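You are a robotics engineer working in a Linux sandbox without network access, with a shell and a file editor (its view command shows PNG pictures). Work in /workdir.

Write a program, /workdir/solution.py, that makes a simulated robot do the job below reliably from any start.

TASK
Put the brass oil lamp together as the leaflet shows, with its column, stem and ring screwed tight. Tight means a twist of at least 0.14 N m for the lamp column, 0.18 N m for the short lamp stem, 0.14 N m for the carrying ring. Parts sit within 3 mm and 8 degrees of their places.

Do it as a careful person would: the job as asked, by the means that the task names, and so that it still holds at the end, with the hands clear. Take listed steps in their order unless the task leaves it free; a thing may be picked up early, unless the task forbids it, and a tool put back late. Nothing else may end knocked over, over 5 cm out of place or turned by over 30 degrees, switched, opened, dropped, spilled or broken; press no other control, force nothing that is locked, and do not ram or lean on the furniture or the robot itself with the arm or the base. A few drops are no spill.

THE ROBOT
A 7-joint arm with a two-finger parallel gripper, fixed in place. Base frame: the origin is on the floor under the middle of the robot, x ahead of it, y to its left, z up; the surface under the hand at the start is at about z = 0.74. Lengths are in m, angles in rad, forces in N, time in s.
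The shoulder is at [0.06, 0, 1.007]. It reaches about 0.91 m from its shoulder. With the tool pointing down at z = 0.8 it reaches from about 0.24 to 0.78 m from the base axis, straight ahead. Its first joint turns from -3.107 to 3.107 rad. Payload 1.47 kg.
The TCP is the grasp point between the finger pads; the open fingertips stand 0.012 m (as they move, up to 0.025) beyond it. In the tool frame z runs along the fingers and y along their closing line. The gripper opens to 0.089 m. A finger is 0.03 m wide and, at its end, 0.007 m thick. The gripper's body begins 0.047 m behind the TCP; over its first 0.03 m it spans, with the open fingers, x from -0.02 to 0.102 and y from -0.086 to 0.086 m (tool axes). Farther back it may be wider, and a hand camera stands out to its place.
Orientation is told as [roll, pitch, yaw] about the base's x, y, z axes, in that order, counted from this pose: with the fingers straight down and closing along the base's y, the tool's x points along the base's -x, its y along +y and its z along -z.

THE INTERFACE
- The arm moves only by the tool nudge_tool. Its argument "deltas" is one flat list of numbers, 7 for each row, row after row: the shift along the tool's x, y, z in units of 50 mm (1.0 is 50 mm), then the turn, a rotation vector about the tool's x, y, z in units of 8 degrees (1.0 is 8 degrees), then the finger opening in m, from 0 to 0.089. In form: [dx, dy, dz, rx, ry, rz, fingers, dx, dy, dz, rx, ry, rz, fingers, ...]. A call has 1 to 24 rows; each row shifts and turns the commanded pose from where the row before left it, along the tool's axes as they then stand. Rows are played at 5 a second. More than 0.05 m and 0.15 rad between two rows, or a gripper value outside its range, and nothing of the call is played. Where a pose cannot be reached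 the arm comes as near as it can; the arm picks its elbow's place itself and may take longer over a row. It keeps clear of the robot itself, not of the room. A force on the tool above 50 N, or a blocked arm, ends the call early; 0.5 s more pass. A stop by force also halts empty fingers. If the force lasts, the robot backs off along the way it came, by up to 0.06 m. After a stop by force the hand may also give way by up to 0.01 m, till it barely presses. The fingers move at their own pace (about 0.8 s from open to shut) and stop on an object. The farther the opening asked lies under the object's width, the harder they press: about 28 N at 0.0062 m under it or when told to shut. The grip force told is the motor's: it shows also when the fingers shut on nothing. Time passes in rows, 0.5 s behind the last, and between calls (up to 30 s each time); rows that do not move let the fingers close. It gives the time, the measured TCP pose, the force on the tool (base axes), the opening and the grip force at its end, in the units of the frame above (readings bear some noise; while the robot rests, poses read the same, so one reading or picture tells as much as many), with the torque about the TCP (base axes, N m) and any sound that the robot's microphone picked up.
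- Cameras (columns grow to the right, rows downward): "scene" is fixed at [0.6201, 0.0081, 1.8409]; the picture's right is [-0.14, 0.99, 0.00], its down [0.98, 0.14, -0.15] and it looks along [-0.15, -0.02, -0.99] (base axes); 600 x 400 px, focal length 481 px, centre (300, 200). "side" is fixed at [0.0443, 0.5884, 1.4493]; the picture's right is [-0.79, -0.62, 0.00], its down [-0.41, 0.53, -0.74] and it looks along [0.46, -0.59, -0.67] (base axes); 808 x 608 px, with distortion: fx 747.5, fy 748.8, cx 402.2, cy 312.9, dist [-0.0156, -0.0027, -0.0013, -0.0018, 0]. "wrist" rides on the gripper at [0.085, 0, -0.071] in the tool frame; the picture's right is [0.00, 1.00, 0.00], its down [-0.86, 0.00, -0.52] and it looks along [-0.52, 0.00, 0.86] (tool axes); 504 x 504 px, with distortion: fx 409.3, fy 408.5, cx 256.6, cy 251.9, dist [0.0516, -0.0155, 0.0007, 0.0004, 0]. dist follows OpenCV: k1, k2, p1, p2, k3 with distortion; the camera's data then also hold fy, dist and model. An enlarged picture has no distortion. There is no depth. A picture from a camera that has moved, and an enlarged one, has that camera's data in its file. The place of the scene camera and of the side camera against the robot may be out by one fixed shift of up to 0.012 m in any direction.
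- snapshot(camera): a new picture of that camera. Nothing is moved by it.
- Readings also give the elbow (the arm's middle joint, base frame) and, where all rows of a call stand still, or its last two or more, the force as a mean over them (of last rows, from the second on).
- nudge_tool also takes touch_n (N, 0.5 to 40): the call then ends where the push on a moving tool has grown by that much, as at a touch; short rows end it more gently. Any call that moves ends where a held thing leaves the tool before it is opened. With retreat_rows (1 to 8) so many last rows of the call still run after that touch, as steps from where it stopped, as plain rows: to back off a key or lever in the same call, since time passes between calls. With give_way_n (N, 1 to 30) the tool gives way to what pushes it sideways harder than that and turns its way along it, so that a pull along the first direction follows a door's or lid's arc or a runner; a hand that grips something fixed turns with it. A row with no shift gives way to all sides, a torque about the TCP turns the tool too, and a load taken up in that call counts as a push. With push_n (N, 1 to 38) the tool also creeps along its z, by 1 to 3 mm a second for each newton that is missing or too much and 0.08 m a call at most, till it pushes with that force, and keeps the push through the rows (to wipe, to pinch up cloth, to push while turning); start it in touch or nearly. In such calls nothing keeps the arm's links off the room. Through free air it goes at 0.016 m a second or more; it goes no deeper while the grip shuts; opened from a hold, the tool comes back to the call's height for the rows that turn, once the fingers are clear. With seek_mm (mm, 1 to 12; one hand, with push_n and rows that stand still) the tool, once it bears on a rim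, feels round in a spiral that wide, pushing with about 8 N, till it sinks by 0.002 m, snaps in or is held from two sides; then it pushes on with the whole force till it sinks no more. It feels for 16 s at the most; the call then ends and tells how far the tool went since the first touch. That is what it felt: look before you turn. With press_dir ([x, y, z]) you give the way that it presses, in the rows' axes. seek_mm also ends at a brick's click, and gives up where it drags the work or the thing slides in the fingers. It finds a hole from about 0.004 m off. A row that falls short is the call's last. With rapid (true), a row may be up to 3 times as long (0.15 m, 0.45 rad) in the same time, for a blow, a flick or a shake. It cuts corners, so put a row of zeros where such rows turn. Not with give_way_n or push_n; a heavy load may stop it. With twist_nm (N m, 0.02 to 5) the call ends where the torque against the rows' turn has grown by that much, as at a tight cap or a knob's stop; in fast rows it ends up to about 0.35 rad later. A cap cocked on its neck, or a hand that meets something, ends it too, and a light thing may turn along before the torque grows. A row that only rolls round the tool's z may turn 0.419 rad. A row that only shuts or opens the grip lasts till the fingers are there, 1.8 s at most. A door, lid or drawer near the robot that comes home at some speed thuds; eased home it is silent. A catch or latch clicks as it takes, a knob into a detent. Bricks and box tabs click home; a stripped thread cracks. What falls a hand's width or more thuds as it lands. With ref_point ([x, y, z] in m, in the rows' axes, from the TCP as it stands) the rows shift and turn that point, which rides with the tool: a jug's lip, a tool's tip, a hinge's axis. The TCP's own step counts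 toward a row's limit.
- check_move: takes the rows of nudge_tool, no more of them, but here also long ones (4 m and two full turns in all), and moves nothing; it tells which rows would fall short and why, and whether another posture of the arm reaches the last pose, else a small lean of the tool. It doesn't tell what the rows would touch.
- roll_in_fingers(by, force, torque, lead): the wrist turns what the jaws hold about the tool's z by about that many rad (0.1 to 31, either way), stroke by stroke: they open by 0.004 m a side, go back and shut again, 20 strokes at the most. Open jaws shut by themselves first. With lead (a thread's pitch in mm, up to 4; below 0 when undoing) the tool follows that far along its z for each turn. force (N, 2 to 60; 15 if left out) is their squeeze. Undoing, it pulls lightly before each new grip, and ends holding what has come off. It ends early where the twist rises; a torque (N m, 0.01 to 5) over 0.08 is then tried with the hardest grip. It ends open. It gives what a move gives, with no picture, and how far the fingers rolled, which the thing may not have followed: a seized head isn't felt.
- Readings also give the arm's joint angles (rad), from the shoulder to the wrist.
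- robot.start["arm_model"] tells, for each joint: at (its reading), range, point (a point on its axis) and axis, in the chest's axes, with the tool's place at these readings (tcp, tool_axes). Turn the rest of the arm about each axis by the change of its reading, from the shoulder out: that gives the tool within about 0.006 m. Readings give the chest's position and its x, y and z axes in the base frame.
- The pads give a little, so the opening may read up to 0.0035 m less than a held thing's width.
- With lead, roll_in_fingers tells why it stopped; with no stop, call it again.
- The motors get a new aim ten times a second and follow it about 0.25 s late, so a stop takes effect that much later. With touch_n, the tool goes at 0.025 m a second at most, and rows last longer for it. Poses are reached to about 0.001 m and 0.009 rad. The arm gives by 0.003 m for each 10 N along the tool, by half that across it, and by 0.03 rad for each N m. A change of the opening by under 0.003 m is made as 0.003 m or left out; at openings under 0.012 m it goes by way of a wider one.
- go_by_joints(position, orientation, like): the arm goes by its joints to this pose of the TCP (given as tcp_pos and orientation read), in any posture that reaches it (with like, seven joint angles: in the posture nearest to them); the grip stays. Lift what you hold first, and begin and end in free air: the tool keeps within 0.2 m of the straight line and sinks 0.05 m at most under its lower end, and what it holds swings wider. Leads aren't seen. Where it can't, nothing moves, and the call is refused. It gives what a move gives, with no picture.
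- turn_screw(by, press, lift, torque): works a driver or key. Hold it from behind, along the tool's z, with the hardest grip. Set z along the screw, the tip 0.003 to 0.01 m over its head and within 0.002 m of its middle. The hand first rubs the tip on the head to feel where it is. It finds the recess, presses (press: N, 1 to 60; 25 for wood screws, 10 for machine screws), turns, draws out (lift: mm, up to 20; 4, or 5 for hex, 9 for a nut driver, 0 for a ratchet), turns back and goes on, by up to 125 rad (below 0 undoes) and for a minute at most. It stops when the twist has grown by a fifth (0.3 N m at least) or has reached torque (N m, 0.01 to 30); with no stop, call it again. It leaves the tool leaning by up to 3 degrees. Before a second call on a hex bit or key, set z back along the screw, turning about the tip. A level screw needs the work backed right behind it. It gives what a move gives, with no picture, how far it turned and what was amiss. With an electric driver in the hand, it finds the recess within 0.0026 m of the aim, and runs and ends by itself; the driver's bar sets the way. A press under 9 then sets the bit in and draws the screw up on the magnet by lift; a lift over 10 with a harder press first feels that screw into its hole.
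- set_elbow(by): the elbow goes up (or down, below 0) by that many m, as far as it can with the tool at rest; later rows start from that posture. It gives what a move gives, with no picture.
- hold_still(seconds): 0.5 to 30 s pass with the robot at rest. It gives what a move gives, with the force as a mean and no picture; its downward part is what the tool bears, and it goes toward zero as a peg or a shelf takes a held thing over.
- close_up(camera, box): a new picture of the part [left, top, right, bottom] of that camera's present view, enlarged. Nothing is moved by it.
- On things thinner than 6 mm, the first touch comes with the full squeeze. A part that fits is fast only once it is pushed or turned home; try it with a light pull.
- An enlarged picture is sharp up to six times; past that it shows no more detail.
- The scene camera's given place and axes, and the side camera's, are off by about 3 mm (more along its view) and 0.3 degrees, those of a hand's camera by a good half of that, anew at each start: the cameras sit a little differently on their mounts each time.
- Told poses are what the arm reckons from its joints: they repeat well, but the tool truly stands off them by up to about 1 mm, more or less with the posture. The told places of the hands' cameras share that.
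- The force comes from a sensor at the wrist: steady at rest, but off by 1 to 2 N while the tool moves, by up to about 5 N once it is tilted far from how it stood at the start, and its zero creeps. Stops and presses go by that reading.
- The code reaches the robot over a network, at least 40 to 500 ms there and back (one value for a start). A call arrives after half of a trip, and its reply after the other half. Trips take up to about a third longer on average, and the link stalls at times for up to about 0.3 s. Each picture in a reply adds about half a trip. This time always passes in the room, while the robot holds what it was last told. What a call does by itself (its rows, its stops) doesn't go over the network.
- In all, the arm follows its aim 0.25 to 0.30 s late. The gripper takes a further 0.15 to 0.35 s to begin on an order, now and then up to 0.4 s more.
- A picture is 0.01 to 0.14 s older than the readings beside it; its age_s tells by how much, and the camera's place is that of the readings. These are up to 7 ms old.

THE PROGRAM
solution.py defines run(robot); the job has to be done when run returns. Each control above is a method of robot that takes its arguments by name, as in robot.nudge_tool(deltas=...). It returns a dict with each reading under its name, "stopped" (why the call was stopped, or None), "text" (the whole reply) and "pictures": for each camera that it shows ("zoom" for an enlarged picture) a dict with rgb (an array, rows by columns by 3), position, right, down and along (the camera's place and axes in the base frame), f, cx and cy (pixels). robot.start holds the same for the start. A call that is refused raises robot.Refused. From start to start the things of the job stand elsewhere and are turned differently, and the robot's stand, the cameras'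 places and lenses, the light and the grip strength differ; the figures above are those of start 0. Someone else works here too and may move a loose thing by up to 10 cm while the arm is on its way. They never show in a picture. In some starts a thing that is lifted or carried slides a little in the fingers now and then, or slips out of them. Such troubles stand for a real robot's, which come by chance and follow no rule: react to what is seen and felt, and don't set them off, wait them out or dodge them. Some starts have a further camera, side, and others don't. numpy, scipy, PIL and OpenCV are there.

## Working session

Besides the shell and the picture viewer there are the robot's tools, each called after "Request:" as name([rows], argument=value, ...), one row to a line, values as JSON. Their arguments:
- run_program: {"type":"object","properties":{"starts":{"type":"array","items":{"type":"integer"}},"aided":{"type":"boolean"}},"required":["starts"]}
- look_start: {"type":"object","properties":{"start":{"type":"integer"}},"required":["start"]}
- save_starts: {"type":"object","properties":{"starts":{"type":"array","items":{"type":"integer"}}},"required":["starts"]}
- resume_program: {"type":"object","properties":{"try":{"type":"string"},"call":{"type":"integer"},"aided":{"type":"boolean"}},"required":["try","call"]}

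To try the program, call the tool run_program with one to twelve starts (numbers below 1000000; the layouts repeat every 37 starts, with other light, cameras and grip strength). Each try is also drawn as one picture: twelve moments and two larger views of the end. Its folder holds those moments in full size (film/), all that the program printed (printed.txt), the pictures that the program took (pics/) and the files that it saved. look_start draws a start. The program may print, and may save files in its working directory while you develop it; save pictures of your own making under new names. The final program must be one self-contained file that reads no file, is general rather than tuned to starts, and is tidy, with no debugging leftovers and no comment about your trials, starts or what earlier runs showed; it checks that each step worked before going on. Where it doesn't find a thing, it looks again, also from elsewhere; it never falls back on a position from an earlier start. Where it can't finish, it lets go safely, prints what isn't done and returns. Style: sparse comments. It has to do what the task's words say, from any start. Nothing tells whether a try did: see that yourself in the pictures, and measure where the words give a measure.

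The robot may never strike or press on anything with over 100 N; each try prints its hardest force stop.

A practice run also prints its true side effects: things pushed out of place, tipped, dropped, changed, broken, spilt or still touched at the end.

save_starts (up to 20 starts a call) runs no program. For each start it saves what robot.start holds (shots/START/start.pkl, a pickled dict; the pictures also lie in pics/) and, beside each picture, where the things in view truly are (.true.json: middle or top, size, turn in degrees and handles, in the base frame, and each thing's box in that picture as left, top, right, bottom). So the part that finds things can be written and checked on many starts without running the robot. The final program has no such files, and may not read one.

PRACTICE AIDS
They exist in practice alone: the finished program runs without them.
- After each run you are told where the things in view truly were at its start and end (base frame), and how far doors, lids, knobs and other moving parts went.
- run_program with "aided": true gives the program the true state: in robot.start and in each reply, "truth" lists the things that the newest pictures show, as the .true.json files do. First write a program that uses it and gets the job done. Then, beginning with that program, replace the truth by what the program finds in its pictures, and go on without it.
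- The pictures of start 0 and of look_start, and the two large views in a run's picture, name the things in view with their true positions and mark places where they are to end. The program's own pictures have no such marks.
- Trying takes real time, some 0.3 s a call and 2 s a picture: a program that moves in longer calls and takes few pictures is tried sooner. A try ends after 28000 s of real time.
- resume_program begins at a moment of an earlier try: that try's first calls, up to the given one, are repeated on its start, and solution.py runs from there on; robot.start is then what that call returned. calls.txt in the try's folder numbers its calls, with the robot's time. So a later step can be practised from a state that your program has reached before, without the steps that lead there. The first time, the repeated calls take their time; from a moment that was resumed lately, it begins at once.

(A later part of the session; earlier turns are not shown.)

View /workdir/runs/002_start0/pics/001_zoom.png

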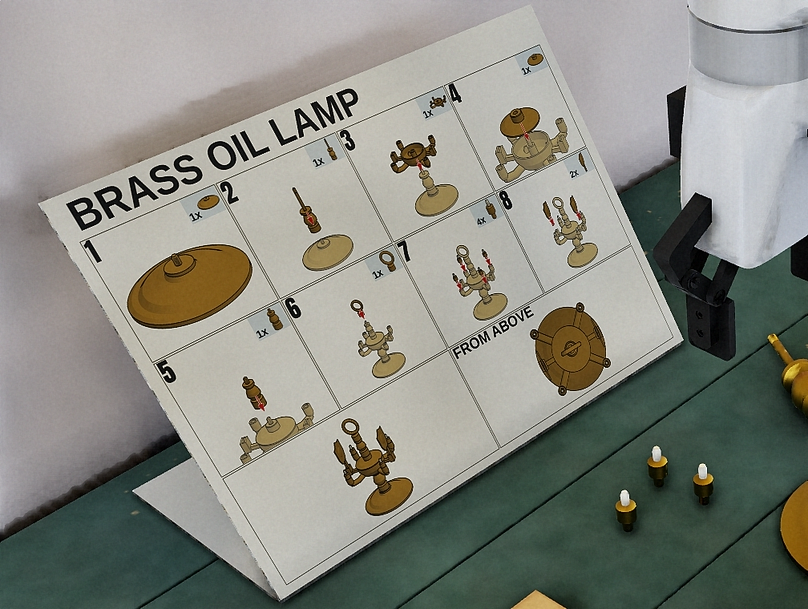

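View /workdir/runs/002_start0/pics/005_zoom.png

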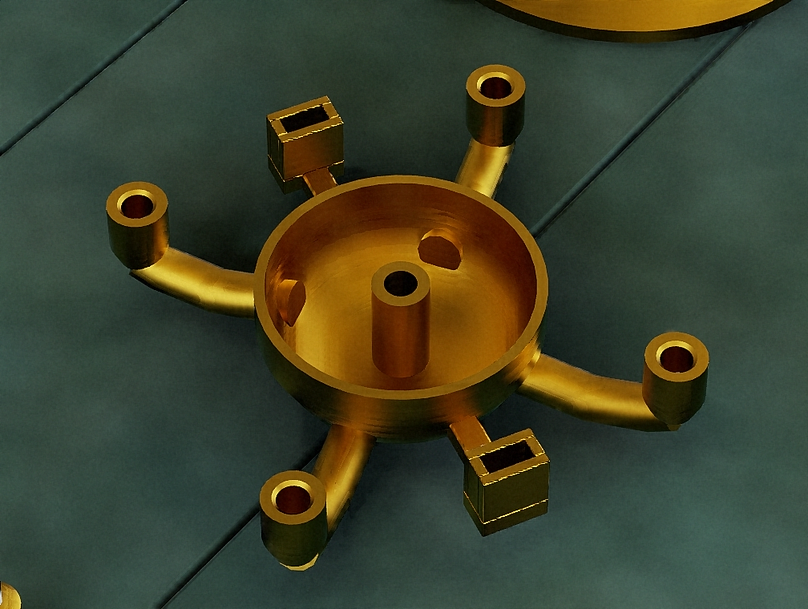

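View /workdir/runs/002_start0/pics/006_zoom.png

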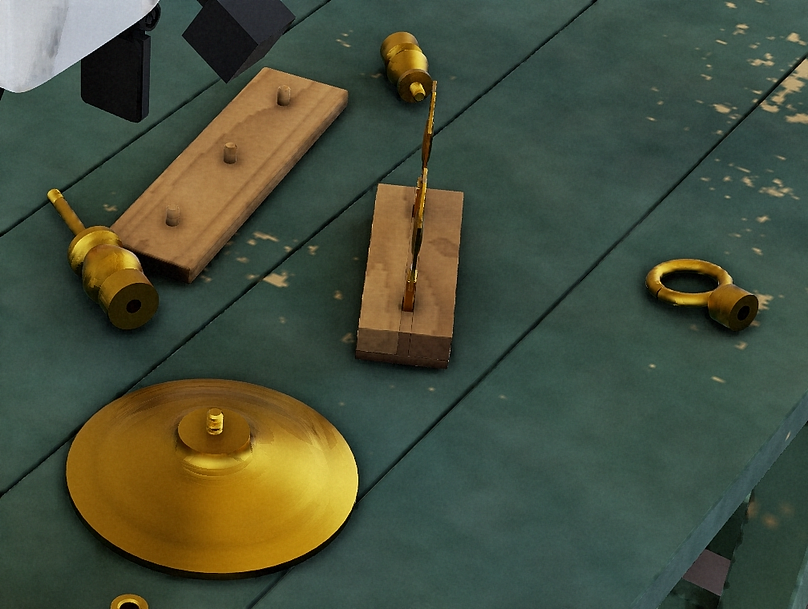

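View /workdir/runs/002_start0/film.png

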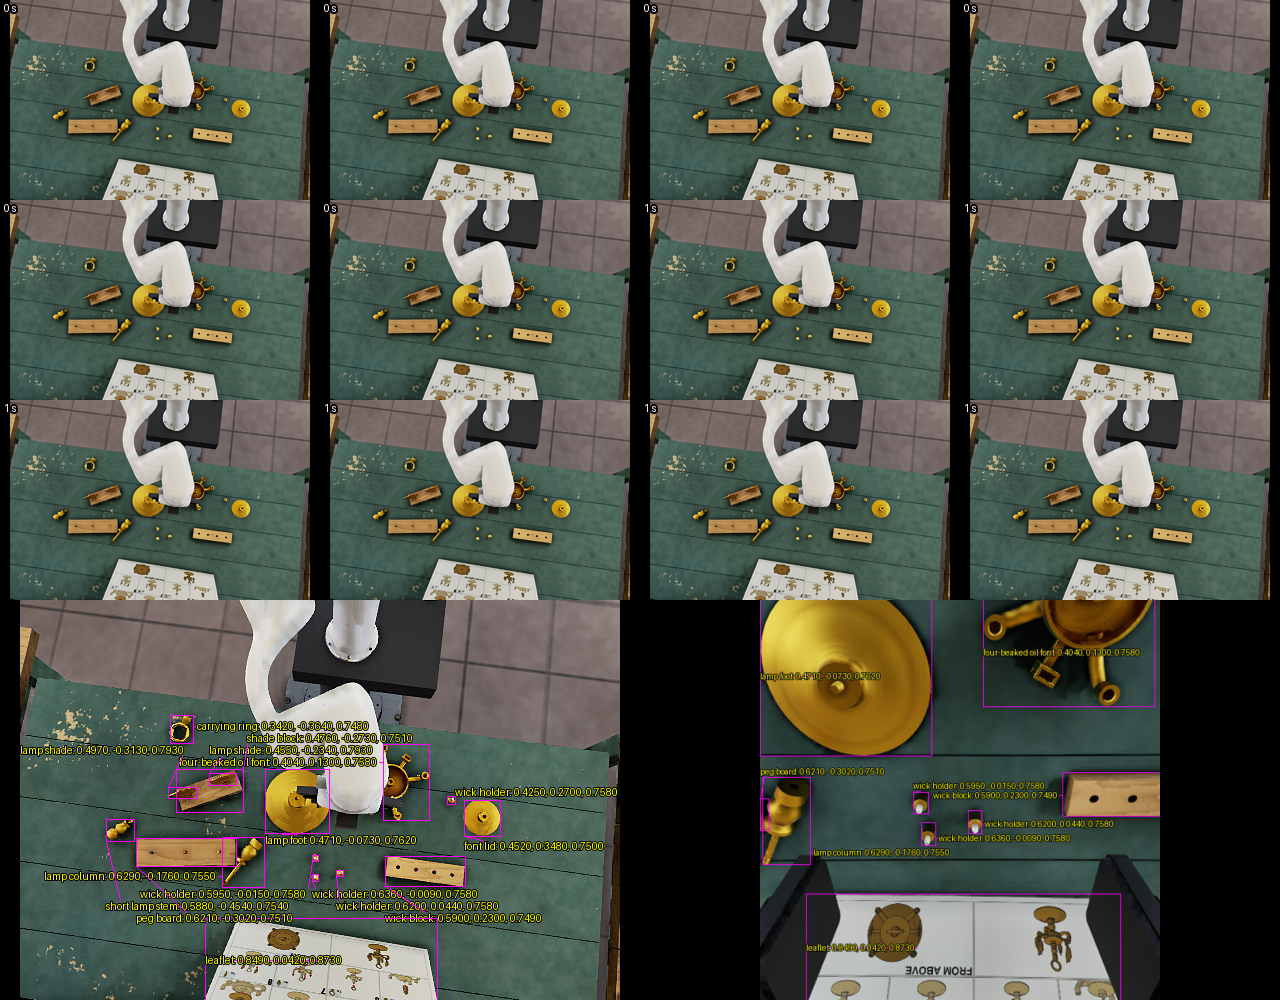

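```bash
cd /workdir; mkdir -p dev view; cat > dev/summ.py <<'E'
import json,pickle,glob,sys,numpy as np,cv2
for s in range(20):
    d=pickle.load(open(f'shots/{s}/start.pkl','rb'))
    T={}
    t=json.load(open(f'shots/{s}/pics/000_scene.true.json'))['things']
    print('---',s,d['tcp_pos'],d['orientation'],d['chest position'],list(d['pictures']), {k:(v['rgb'].shape[:2],round(v['f'])) for k,v in d['pictures'].items()})
    for x in t: print('   ',x['name'],x['centre'],x['size'],x['yaw'],x['tilt'],x['foot_top_z'])
E
python3 dev/summ.py | head -120; python3 dev/summ.py | grep -e '---'
python3 - <<'E'
import pickle,numpy as np,cv2
ims=[]
for s in range(20):
    d=pickle.load(open(f'/workdir/shots/{s}/start.pkl','rb'))
    ims.append(cv2.resize(d['pictures']['scene']['rgb'],(600,400))[:,:,::-1])
for k in range(0,20,9):
    g=ims[k:k+9]
    while len(g)<9: g.append(np.zeros_like(ims[0]))
    cv2.imwrite(f'/workdir/view/scenes{k}.png',np.vstack([np.hstack(g[i*3:i*3+3]) for i in range(3)]))
E
```

```text
--- 0 [0.4956, 0.03, 0.9874] [0.0, 0.0, -0.002] [0.0001, -0.0001, 1.0069] ['scene', 'wrist', 'side'] {'scene': ((400, 600), 481), 'wrist': ((504, 504), 409), 'side': ((608, 808), 748)}
    lamp foot [0.471, -0.073, 0.762] [0.148, 0.148, 0.044] -82.0 0 [0.74, 0.784]
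    four-beaked oil font [0.404, 0.13, 0.758] [0.144, 0.131, 0.036] 153.0 0 [0.74, 0.776]
    wick holder [0.425, 0.27, 0.758] [0.015, 0.015, 0.037] -57.0 0 [0.74, 0.777]
    wick holder [0.636, -0.009, 0.758] [0.015, 0.015, 0.037] 161.0 0 [0.74, 0.777]
    wick holder [0.62, 0.044, 0.758] [0.015, 0.015, 0.037] 42.0 0 [0.74, 0.777]
    wick holder [0.595, -0.015, 0.758] [0.015, 0.015, 0.037] -99.0 0 [0.74, 0.777]
    font lid [0.452, 0.348, 0.75] [0.082, 0.082, 0.02] -162.0 0 [0.74, 0.76]
    lamp shade [0.455, -0.234, 0.793] [0.056, 0.005, 0.095] -62.0 0 [0.746, 0.841]
    lamp shade [0.497, -0.313, 0.793] [0.056, 0.005, 0.095] -62.0 0 [0.746, 0.841]
    lamp column [0.629, -0.176, 0.755] [0.035, 0.035, 0.126] 49.0 93 [0.731, 0.78]
    short lamp stem [0.588, -0.454, 0.754] [0.027, 0.027, 0.062] -133.0 88 [0.735, 0.773]
    carrying ring [0.342, -0.364, 0.748] [0.05, 0.022, 0.067] 68.0 99 [0.732, 0.764]
    wick block [0.59, 0.23, 0.749] [0.17, 0.044, 0.019] -90.0 0 [0.74, 0.759]
    leaflet [0.849, 0.042, 0.873] [0.42, 0.193, 0.265] -91.0 0 [0.74, 1.005]
    shade block [0.476, -0.273, 0.751] [0.14, 0.05, 0.022] -62.0 0 [0.74, 0.762]
    peg board [0.621, -0.302, 0.751] [0.22, 0.06, 0.023] -82.0 0 [0.74, 0.763]
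--- 1 [0.3368, -0.3786, 1.046] [0.0, 0.0, 0.0] [-0.0002, -0.0001, 1.007] ['scene', 'wrist', 'side'] {'scene': ((400, 600), 383), 'wrist': ((504, 504), 409), 'side': ((608, 808), 815)}
    lamp foot [0.474, -0.226, 0.762] [0.148, 0.148, 0.044] -145.0 0 [0.74, 0.784]
    four-beaked oil font [0.306, -0.029, 0.758] [0.144, 0.131, 0.036] 178.0 0 [0.74, 0.776]
    wick holder [0.587, -0.083, 0.758] [0.015, 0.015, 0.037] 164.0 0 [0.74, 0.777]
    wick holder [0.464, -0.07, 0.758] [0.015, 0.015, 0.037] -159.0 0 [0.74, 0.777]
    wick holder [0.438, 0.337, 0.758] [0.015, 0.015, 0.037] 20.0 0 [0.74, 0.777]
    wick holder [0.742, 0.181, 0.758] [0.015, 0.015, 0.037] -61.0 0 [0.74, 0.777]
    font lid [0.378, 0.122, 0.75] [0.082, 0.082, 0.02] -19.0 0 [0.74, 0.76]
    lamp shade [0.276, -0.304, 0.793] [0.056, 0.005, 0.095] -76.0 0 [0.746, 0.841]
    lamp shade [0.297, -0.391, 0.793] [0.056, 0.005, 0.095] -76.0 0 [0.746, 0.841]
    lamp column [0.496, -0.393, 0.757] [0.035, 0.035, 0.126] -137.0 91 [0.734, 0.779]
    short lamp stem [0.553, -0.571, 0.765] [0.027, 0.027, 0.062] 96.0 86 [0.747, 0.784]
    carrying ring [0.589, -0.402, 0.755] [0.05, 0.022, 0.067] 76.0 113 [0.732, 0.778]
    shade block [0.286, -0.347, 0.751] [0.14, 0.05, 0.022] -76.0 0 [0.74, 0.762]
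    peg board [0.542, -0.475, 0.751] [0.22, 0.06, 0.023] -92.0 0 [0.74, 0.763]
--- 2 [0.4241, -0.2112, 1.0478] [0.002, 0.002, 0.0] [-0.0001, -0.0, 1.007] ['scene', 'wrist', 'side'] {'scene': ((400, 600), 390), 'wrist': ((504, 504), 409), 'side': ((608, 808), 674)}
    lamp foot [0.528, -0.218, 0.762] [0.148, 0.148, 0.044] 170.0 0 [0.74, 0.784]
    four-beaked oil font [0.435, -0.006, 0.758] [0.144, 0.131, 0.036] -17.0 0 [0.74, 0.776]
    wick holder [0.475, 0.21, 0.758] [0.015, 0.015, 0.037] 90.0 0 [0.74, 0.777]
    wick holder [0.691, -0.019, 0.758] [0.015, 0.015, 0.037] 145.0 0 [0.74, 0.777]
    wick holder [0.492, 0.126, 0.758] [0.015, 0.015, 0.037] 173.0 0 [0.74, 0.777]
    wick holder [0.374, -0.186, 0.758] [0.015, 0.015, 0.037] 1.0 0 [0.74, 0.777]
    font lid [0.544, 0.323, 0.75] [0.082, 0.082, 0.02] -71.0 0 [0.74, 0.76]
    lamp shade [0.325, -0.294, 0.793] [0.056, 0.005, 0.095] -54.0 0 [0.746, 0.841]
    lamp shade [0.378, -0.367, 0.793] [0.056, 0.005, 0.095] -54.0 0 [0.746, 0.841]
    lamp column [0.707, -0.223, 0.755] [0.035, 0.035, 0.126] 132.0 93 [0.731, 0.78]
    short lamp stem [0.38, -0.26, 0.754] [0.027, 0.027, 0.062] 58.0 88 [0.739, 0.769]
    carrying ring [0.694, -0.167, 0.748] [0.05, 0.022, 0.067] -165.0 99 [0.732, 0.764]
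    shade block [0.351, -0.33, 0.751] [0.14, 0.05, 0.022] -54.0 0 [0.74, 0.762]
    peg board [0.56, -0.45, 0.751] [0.22, 0.06, 0.023] -90.0 0 [0.74, 0.763]
--- 3 [0.4267, 0.3213, 1.0002] [0.0, 0.0, 0.0] [-0.0001, 0.0001, 1.007] ['scene', 'wrist', 'side'] {'scene': ((400, 600), 413), 'wrist': ((504, 504), 409), 'side': ((608, 808), 694)}
    lamp foot [0.54, 0.274, 0.762] [0.148, 0.148, 0.044] 141.0 0 [0.74, 0.784]
    four-beaked oil font [0.33, 0.39, 0.758] [0.144, 0.131, 0.036] -51.0 0 [0.74, 0.776]
    wick holder [0.597, 0.426, 0.758] [0.015, 0.015, 0.037] 101.0 0 [0.74, 0.777]
    wick holder [0.313, 0.544, 0.758] [0.015, 0.015, 0.037] 104.0 0 [0.74, 0.777]
    wick holder [0.436, 0.582, 0.747] [0.015, 0.015, 0.037] -46.0 90 [0.738, 0.756]
    wick holder [0.643, 0.569, 0.758] [0.015, 0.015, 0.037] -129.0 0 [0.74, 0.777]
    font lid [0.191, 0.69, 0.75] [0.082, 0.082, 0.02] 148.0 0 [0.74, 0.76]
    lamp shade [0.654, 0.121, 0.793] [0.056, 0.005, 0.095] -46.0 0 [0.746, 0.841]
    lamp shade [0.717, 0.056, 0.793] [0.056, 0.005, 0.095] -46.0 0 [0.746, 0.841]
    lamp column [0.756, 0.244, 0.757] [0.035, 0.035, 0.126] -91.0 91 [0.734, 0.779]
    short lamp stem [0.674, 0.382, 0.754] [0.027, 0.027, 0.062] 90.0 88 [0.735, 0.773]
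    carrying ring [0.836, 0.279, 0.75] [0.05, 0.022, 0.067] 42.0 92 [0.731, 0.769]
    shade block [0.686, 0.089, 0.751] [0.14, 0.05, 0.022] -46.0 0 [0.74, 0.762]
    wick block [0.428, 0.67, 0.749] [0.17, 0.044, 0.019] -44.0 0 [0.74, 0.759]
    peg board [0.791, 0.26, 0.751] [0.22, 0.06, 0.023] -59.0 0 [0.74, 0.763]
--- 4 [0.3263, 0.1482, 1.0668] [0.002, -0.002, 0.0] [0.0002, -0.0, 1.0071] ['scene', 'wrist', 'side'] {'scene': ((400, 600), 403), 'wrist': ((504, 504), 409), 'side': ((608, 808), 719)}
    lamp foot [0.614, 0.256, 0.762] [0.148, 0.148, 0.044] -32.0 0 [0.74, 0.784]
    four-beaked oil font [0.246, 0.464, 0.758] [0.144, 0.131, 0.036] -112.0 0 [0.74, 0.776]
    wick holder [0.433, 0.346, 0.758] [0.015, 0.015, 0.037] -28.0 0 [0.74, 0.777]
    wick holder [0.531, 0.339, 0.758] [0.015, 0.015, 0.037] -17.0 0 [0.74, 0.777]
    wick holder [0.574, 0.493, 0.758] [0.015, 0.015, 0.037] -119.0 0 [0.74, 0.777]
    wick holder [0.494, 0.406, 0.758] [0.015, 0.015, 0.037] 36.0 0 [0.74, 0.777]
    font lid [0.37, 0.256, 0.75] [0.082, 0.082, 0.02] 68.0 0 [0.74, 0.76]
    lamp shade [0.604, 0.059, 0.793] [0.056, 0.005, 0.095] -40.0 0 [0.746, 0.841]
    lamp shade [0.673, 0.002, 0.793] [0.056, 0.005, 0.095] -40.0 0 [0.746, 0.841]
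    lamp column [0.787, 0.135, 0.767] [0.035, 0.035, 0.126] 29.0 93 [0.743, 0.792]
    short lamp stem [0.769, 0.052, 0.754] [0.027, 0.027, 0.062] 12.0 88 [0.735, 0.773]
    carrying ring [0.857, 0.235, 0.748] [0.05, 0.022, 0.067] -177.0 99 [0.732, 0.764]
--- 5 [0.4545, 0.0899, 1.002] [0.0, 0.0, -0.001] [-0.0, 0.0001, 1.007] ['scene', 'wrist', 'side'] {'scene': ((400, 600), 444), 'wrist': ((504, 504), 409), 'side': ((608, 808), 738)}
    lamp foot [0.636, 0.379, 0.762] [0.148, 0.148, 0.044] -94.0 0 [0.74, 0.784]
    four-beaked oil font [0.374, 0.436, 0.758] [0.144, 0.131, 0.036] -20.0 0 [0.74, 0.776]
    wick holder [0.586, 0.522, 0.758] [0.015, 0.015, 0.037] 116.0 0 [0.74, 0.777]
    wick holder [0.415, 0.278, 0.758] [0.015, 0.015, 0.037] -28.0 0 [0.74, 0.777]
    wick holder [0.262, 0.493, 0.758] [0.015, 0.015, 0.037] -6.0 0 [0.74, 0.777]
    wick holder [0.531, 0.293, 0.758] [0.015, 0.015, 0.037] 125.0 0 [0.74, 0.777]
    font lid [0.195, 0.611, 0.75] [0.082, 0.082, 0.02] 130.0 0 [0.74, 0.76]
    lamp shade [0.686, 0.117, 0.793] [0.056, 0.005, 0.095] -50.0 0 [0.746, 0.841]
    lamp shade [0.744, 0.048, 0.793] [0.056, 0.005, 0.095] -50.0 0 [0.746, 0.841]
    lamp column [0.627, 0.164, 0.756] [0.035, 0.035, 0.126] -95.0 93 [0.73, 0.782]
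    short lamp stem [0.813, -0.02, 0.754] [0.027, 0.027, 0.062] -175.0 88 [0.736, 0.772]
    carrying ring [0.594, 0.086, 0.748] [0.05, 0.022, 0.067] 91.0 99 [0.732, 0.764]
    shade block [0.715, 0.083, 0.751] [0.14, 0.05, 0.022] -50.0 0 [0.74, 0.762]
--- 6 [0.4352, 0.3097, 1.0364] [0.0, 0.0, 0.0] [-0.0, -0.0001, 1.007] ['scene', 'wrist', 'side'] {'scene': ((400, 600), 407), 'wrist': ((504, 504), 409), 'side': ((608, 808), 686)}
    lamp foot [0.477, -0.04, 0.762] [0.148, 0.148, 0.044] -90.0 0 [0.74, 0.784]
    four-beaked oil font [0.4, 0.183, 0.758] [0.144, 0.131, 0.036] -109.0 0 [0.74, 0.776]
    wick holder [0.535, 0.325, 0.758] [0.015, 0.015, 0.037] -2.0 0 [0.74, 0.777]
    wick holder [0.674, 0.147, 0.758] [0.015, 0.015, 0.037] 74.0 0 [0.74, 0.777]
    wick holder [0.654, -0.042, 0.758] [0.015, 0.015, 0.037] -16.0 0 [0.74, 0.777]
    wick holder [0.628, 0.123, 0.758] [0.015, 0.015, 0.037] -55.0 0 [0.74, 0.777]
    font lid [0.419, 0.434, 0.75] [0.082, 0.082, 0.02] 48.0 0 [0.74, 0.76]
    lamp shade [0.447, -0.211, 0.793] [0.056, 0.005, 0.095] -91.0 0 [0.746, 0.841]
    lamp shade [0.446, -0.301, 0.793] [0.056, 0.005, 0.095] -91.0 0 [0.746, 0.841]
    lamp column [0.373, -0.273, 0.761] [0.035, 0.035, 0.126] 179.0 84 [0.737, 0.785]
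    short lamp stem [0.622, -0.416, 0.754] [0.027, 0.027, 0.062] -145.0 88 [0.734, 0.773]
    carrying ring [0.531, -0.513, 0.748] [0.05, 0.022, 0.067] -46.0 99 [0.732, 0.764]
    wick block [0.59, 0.23, 0.749] [0.17, 0.044, 0.019] -90.0 0 [0.74, 0.759]
--- 7 [0.128, 0.4701, 1.053] [0.0, 0.0, 0.0] [-0.0001, -0.0, 1.0069] ['scene', 'wrist', 'side'] {'scene': ((400, 600), 381), 'wrist': ((504, 504), 409), 'side': ((608, 808), 815)}
    lamp foot [0.508, 0.101, 0.762] [0.148, 0.148, 0.044] 56.0 0 [0.74, 0.784]
    four-beaked oil font [0.292, 0.401, 0.758] [0.144, 0.131, 0.036] -13.0 0 [0.74, 0.776]
    wick holder [0.442, 0.249, 0.758] [0.015, 0.015, 0.037] 72.0 0 [0.74, 0.777]
    wick holder [0.41, 0.321, 0.758] [0.015, 0.015, 0.037] -169.0 0 [0.74, 0.777]
    wick holder [0.128, 0.578, 0.758] [0.015, 0.015, 0.037] -73.0 0 [0.74, 0.777]
    wick holder [0.243, 0.617, 0.758] [0.015, 0.015, 0.037] -52.0 0 [0.74, 0.777]
    font lid [0.442, 0.654, 0.75] [0.082, 0.082, 0.02] -110.0 0 [0.74, 0.76]
    lamp shade [0.622, 0.021, 0.793] [0.056, 0.005, 0.095] -45.0 0 [0.746, 0.841]
    lamp shade [0.685, -0.044, 0.793] [0.056, 0.005, 0.095] -45.0 0 [0.746, 0.841]
    lamp column [0.553, 0.26, 0.756] [0.035, 0.035, 0.126] -119.0 93 [0.73, 0.782]
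    short lamp stem [0.553, -0.022, 0.753] [0.027, 0.027, 0.062] -64.0 88 [0.736, 0.771]
    carrying ring [0.868, 0.094, 0.748] [0.05, 0.022, 0.067] -15.0 99 [0.732, 0.764]
    wick block [0.396, 0.509, 0.749] [0.17, 0.044, 0.019] -45.0 0 [0.74, 0.759]
--- 8 [0.3998, 0.1789, 1.0146] [0.0, 0.0, 0.0] [0.0, -0.0001, 1.007] ['scene', 'wrist', 'side'] {'scene': ((400, 600), 434), 'wrist': ((504, 504), 409), 'side': ((608, 808), 618)}
    lamp foot [0.518, -0.217, 0.762] [0.148, 0.148, 0.044] 67.0 0 [0.74, 0.784]
--- 0 [0.4956, 0.03, 0.9874] [0.0, 0.0, -0.002] [0.0001, -0.0001, 1.0069] ['scene', 'wrist', 'side'] {'scene': ((400, 600), 481), 'wrist': ((504, 504), 409), 'side': ((608, 808), 748)}
--- 1 [0.3368, -0.3786, 1.046] [0.0, 0.0, 0.0] [-0.0002, -0.0001, 1.007] ['scene', 'wrist', 'side'] {'scene': ((400, 600), 383), 'wrist': ((504, 504), 409), 'side': ((608, 808), 815)}
--- 2 [0.4241, -0.2112, 1.0478] [0.002, 0.002, 0.0] [-0.0001, -0.0, 1.007] ['scene', 'wrist', 'side'] {'scene': ((400, 600), 390), 'wrist': ((504, 504), 409), 'side': ((608, 808), 674)}
--- 3 [0.4267, 0.3213, 1.0002] [0.0, 0.0, 0.0] [-0.0001, 0.0001, 1.007] ['scene', 'wrist', 'side'] {'scene': ((400, 600), 413), 'wrist': ((504, 504), 409), 'side': ((608, 808), 694)}
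--- 4 [0.3263, 0.1482, 1.0668] [0.002, -0.002, 0.0] [0.0002, -0.0, 1.0071] ['scene', 'wrist', 'side'] {'scene': ((400, 600), 403), 'wrist': ((504, 504), 409), 'side': ((608, 808), 719)}
--- 5 [0.4545, 0.0899, 1.002] [0.0, 0.0, -0.001] [-0.0, 0.0001, 1.007] ['scene', 'wrist', 'side'] {'scene': ((400, 600), 444), 'wrist': ((504, 504), 409), 'side': ((608, 808), 738)}
--- 6 [0.4352, 0.3097, 1.0364] [0.0, 0.0, 0.0] [-0.0, -0.0001, 1.007] ['scene', 'wrist', 'side'] {'scene': ((400, 600), 407), 'wrist': ((504, 504), 409), 'side': ((608, 808), 686)}
--- 7 [0.128, 0.4701, 1.053] [0.0, 0.0, 0.0] [-0.0001, -0.0, 1.0069] ['scene', 'wrist', 'side'] {'scene': ((400, 600), 381), 'wrist': ((504, 504), 409), 'side': ((608, 808), 815)}
--- 8 [0.3998, 0.1789, 1.0146] [0.0, 0.0, 0.0] [0.0, -0.0001, 1.007] ['scene', 'wrist', 'side'] {'scene': ((400, 600), 434), 'wrist': ((504, 504), 409), 'side': ((608, 808), 618)}
--- 9 [0.4181, 0.3324, 1.0285] [0.002, 0.0, 0.0] [0.0002, -0.0001, 1.0069] ['scene', 'wrist', 'side'] {'scene': ((400, 600), 550), 'wrist': ((504, 504), 409), 'side': ((608, 808), 618)}
--- 10 [0.4566, -0.2771, 0.9975] [0.0, 0.0, 0.0] [0.0, 0.0001, 1.007] ['scene', 'wrist', 'side'] {'scene': ((400, 600), 352), 'wrist': ((504, 504), 409), 'side': ((608, 808), 707)}
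--- 11 [0.3735, 0.1712, 1.0755] [0.0, 0.0, -0.002] [-0.0001, -0.0002, 1.007] ['scene', 'wrist', 'side'] {'scene': ((400, 600), 415), 'wrist': ((504, 504), 409), 'side': ((608, 808), 815)}
--- 12 [0.4498, 0.108, 0.9805] [-0.002, 0.0, 0.0] [0.0001, -0.0, 1.0071] ['scene', 'wrist', 'side'] {'scene': ((400, 600), 379), 'wrist': ((504, 504), 409), 'side': ((608, 808), 596)}
--- 13 [0.4112, 0.2121, 1.0775] [0.002, -0.002, 0.002] [-0.0002, -0.0, 1.007] ['scene', 'wrist', 'side'] {'scene': ((400, 600), 481), 'wrist': ((504, 504), 409), 'side': ((608, 808), 815)}
--- 14 [0.4407, 0.1404, 1.0307] [0.0, 0.0, -0.002] [-0.0, -0.0, 1.007] ['scene', 'wrist', 'side'] {'scene': ((400, 600), 451), 'wrist': ((504, 504), 409), 'side': ((608, 808), 815)}
--- 15 [0.2405, -0.3872, 1.0047] [0.0, 0.0, 0.0] [0.0001, -0.0, 1.0071] ['scene', 'wrist', 'side'] {'scene': ((400, 600), 416), 'wrist': ((504, 504), 409), 'side': ((608, 808), 815)}
--- 16 [0.3755, 0.1212, 1.0558] [0.0, 0.0, 0.0] [-0.0001, -0.0002, 1.007] ['scene', 'wrist', 'side'] {'scene': ((400, 600), 442), 'wrist': ((504, 504), 409), 'side': ((608, 808), 576)}
--- 17 [0.3428, 0.1021, 1.0497] [-0.004, 0.0, -0.002] [0.0002, -0.0001, 1.0071] ['scene', 'wrist', 'side'] {'scene': ((400, 600), 362), 'wrist': ((504, 504), 409), 'side': ((608, 808), 700)}
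--- 18 [0.3757, -0.1107, 1.0712] [-0.002, 0.004, 0.003] [-0.0001, -0.0, 1.0069] ['scene', 'wrist', 'side'] {'scene': ((400, 600), 422), 'wrist': ((504, 504), 409), 'side': ((608, 808), 566)}
--- 19 [0.375, 0.3802, 1.0648] [0.0, 0.0, 0.0] [0.0, -0.0001, 1.007] ['scene', 'wrist', 'side'] {'scene': ((400, 600), 423), 'wrist': ((504, 504), 409), 'side': ((608, 808), 815)}Traceback (most recent call last):
  File "/workdir/dev/summ.py", line 7, in <module>
    for x in t: print('   ',x['name'],x['centre'],x['size'],x['yaw'],x['tilt'],x['foot_top_z'])
                ~~~~~^^^^^^^^^^^^^^^^^^^^^^^^^^^^^^^^^^^^^^^^^^^^^^^^^^^^^^^^^^^^^^^^^^^^^^^^^^
BrokenPipeError: [Errno 32] Broken pipe
```

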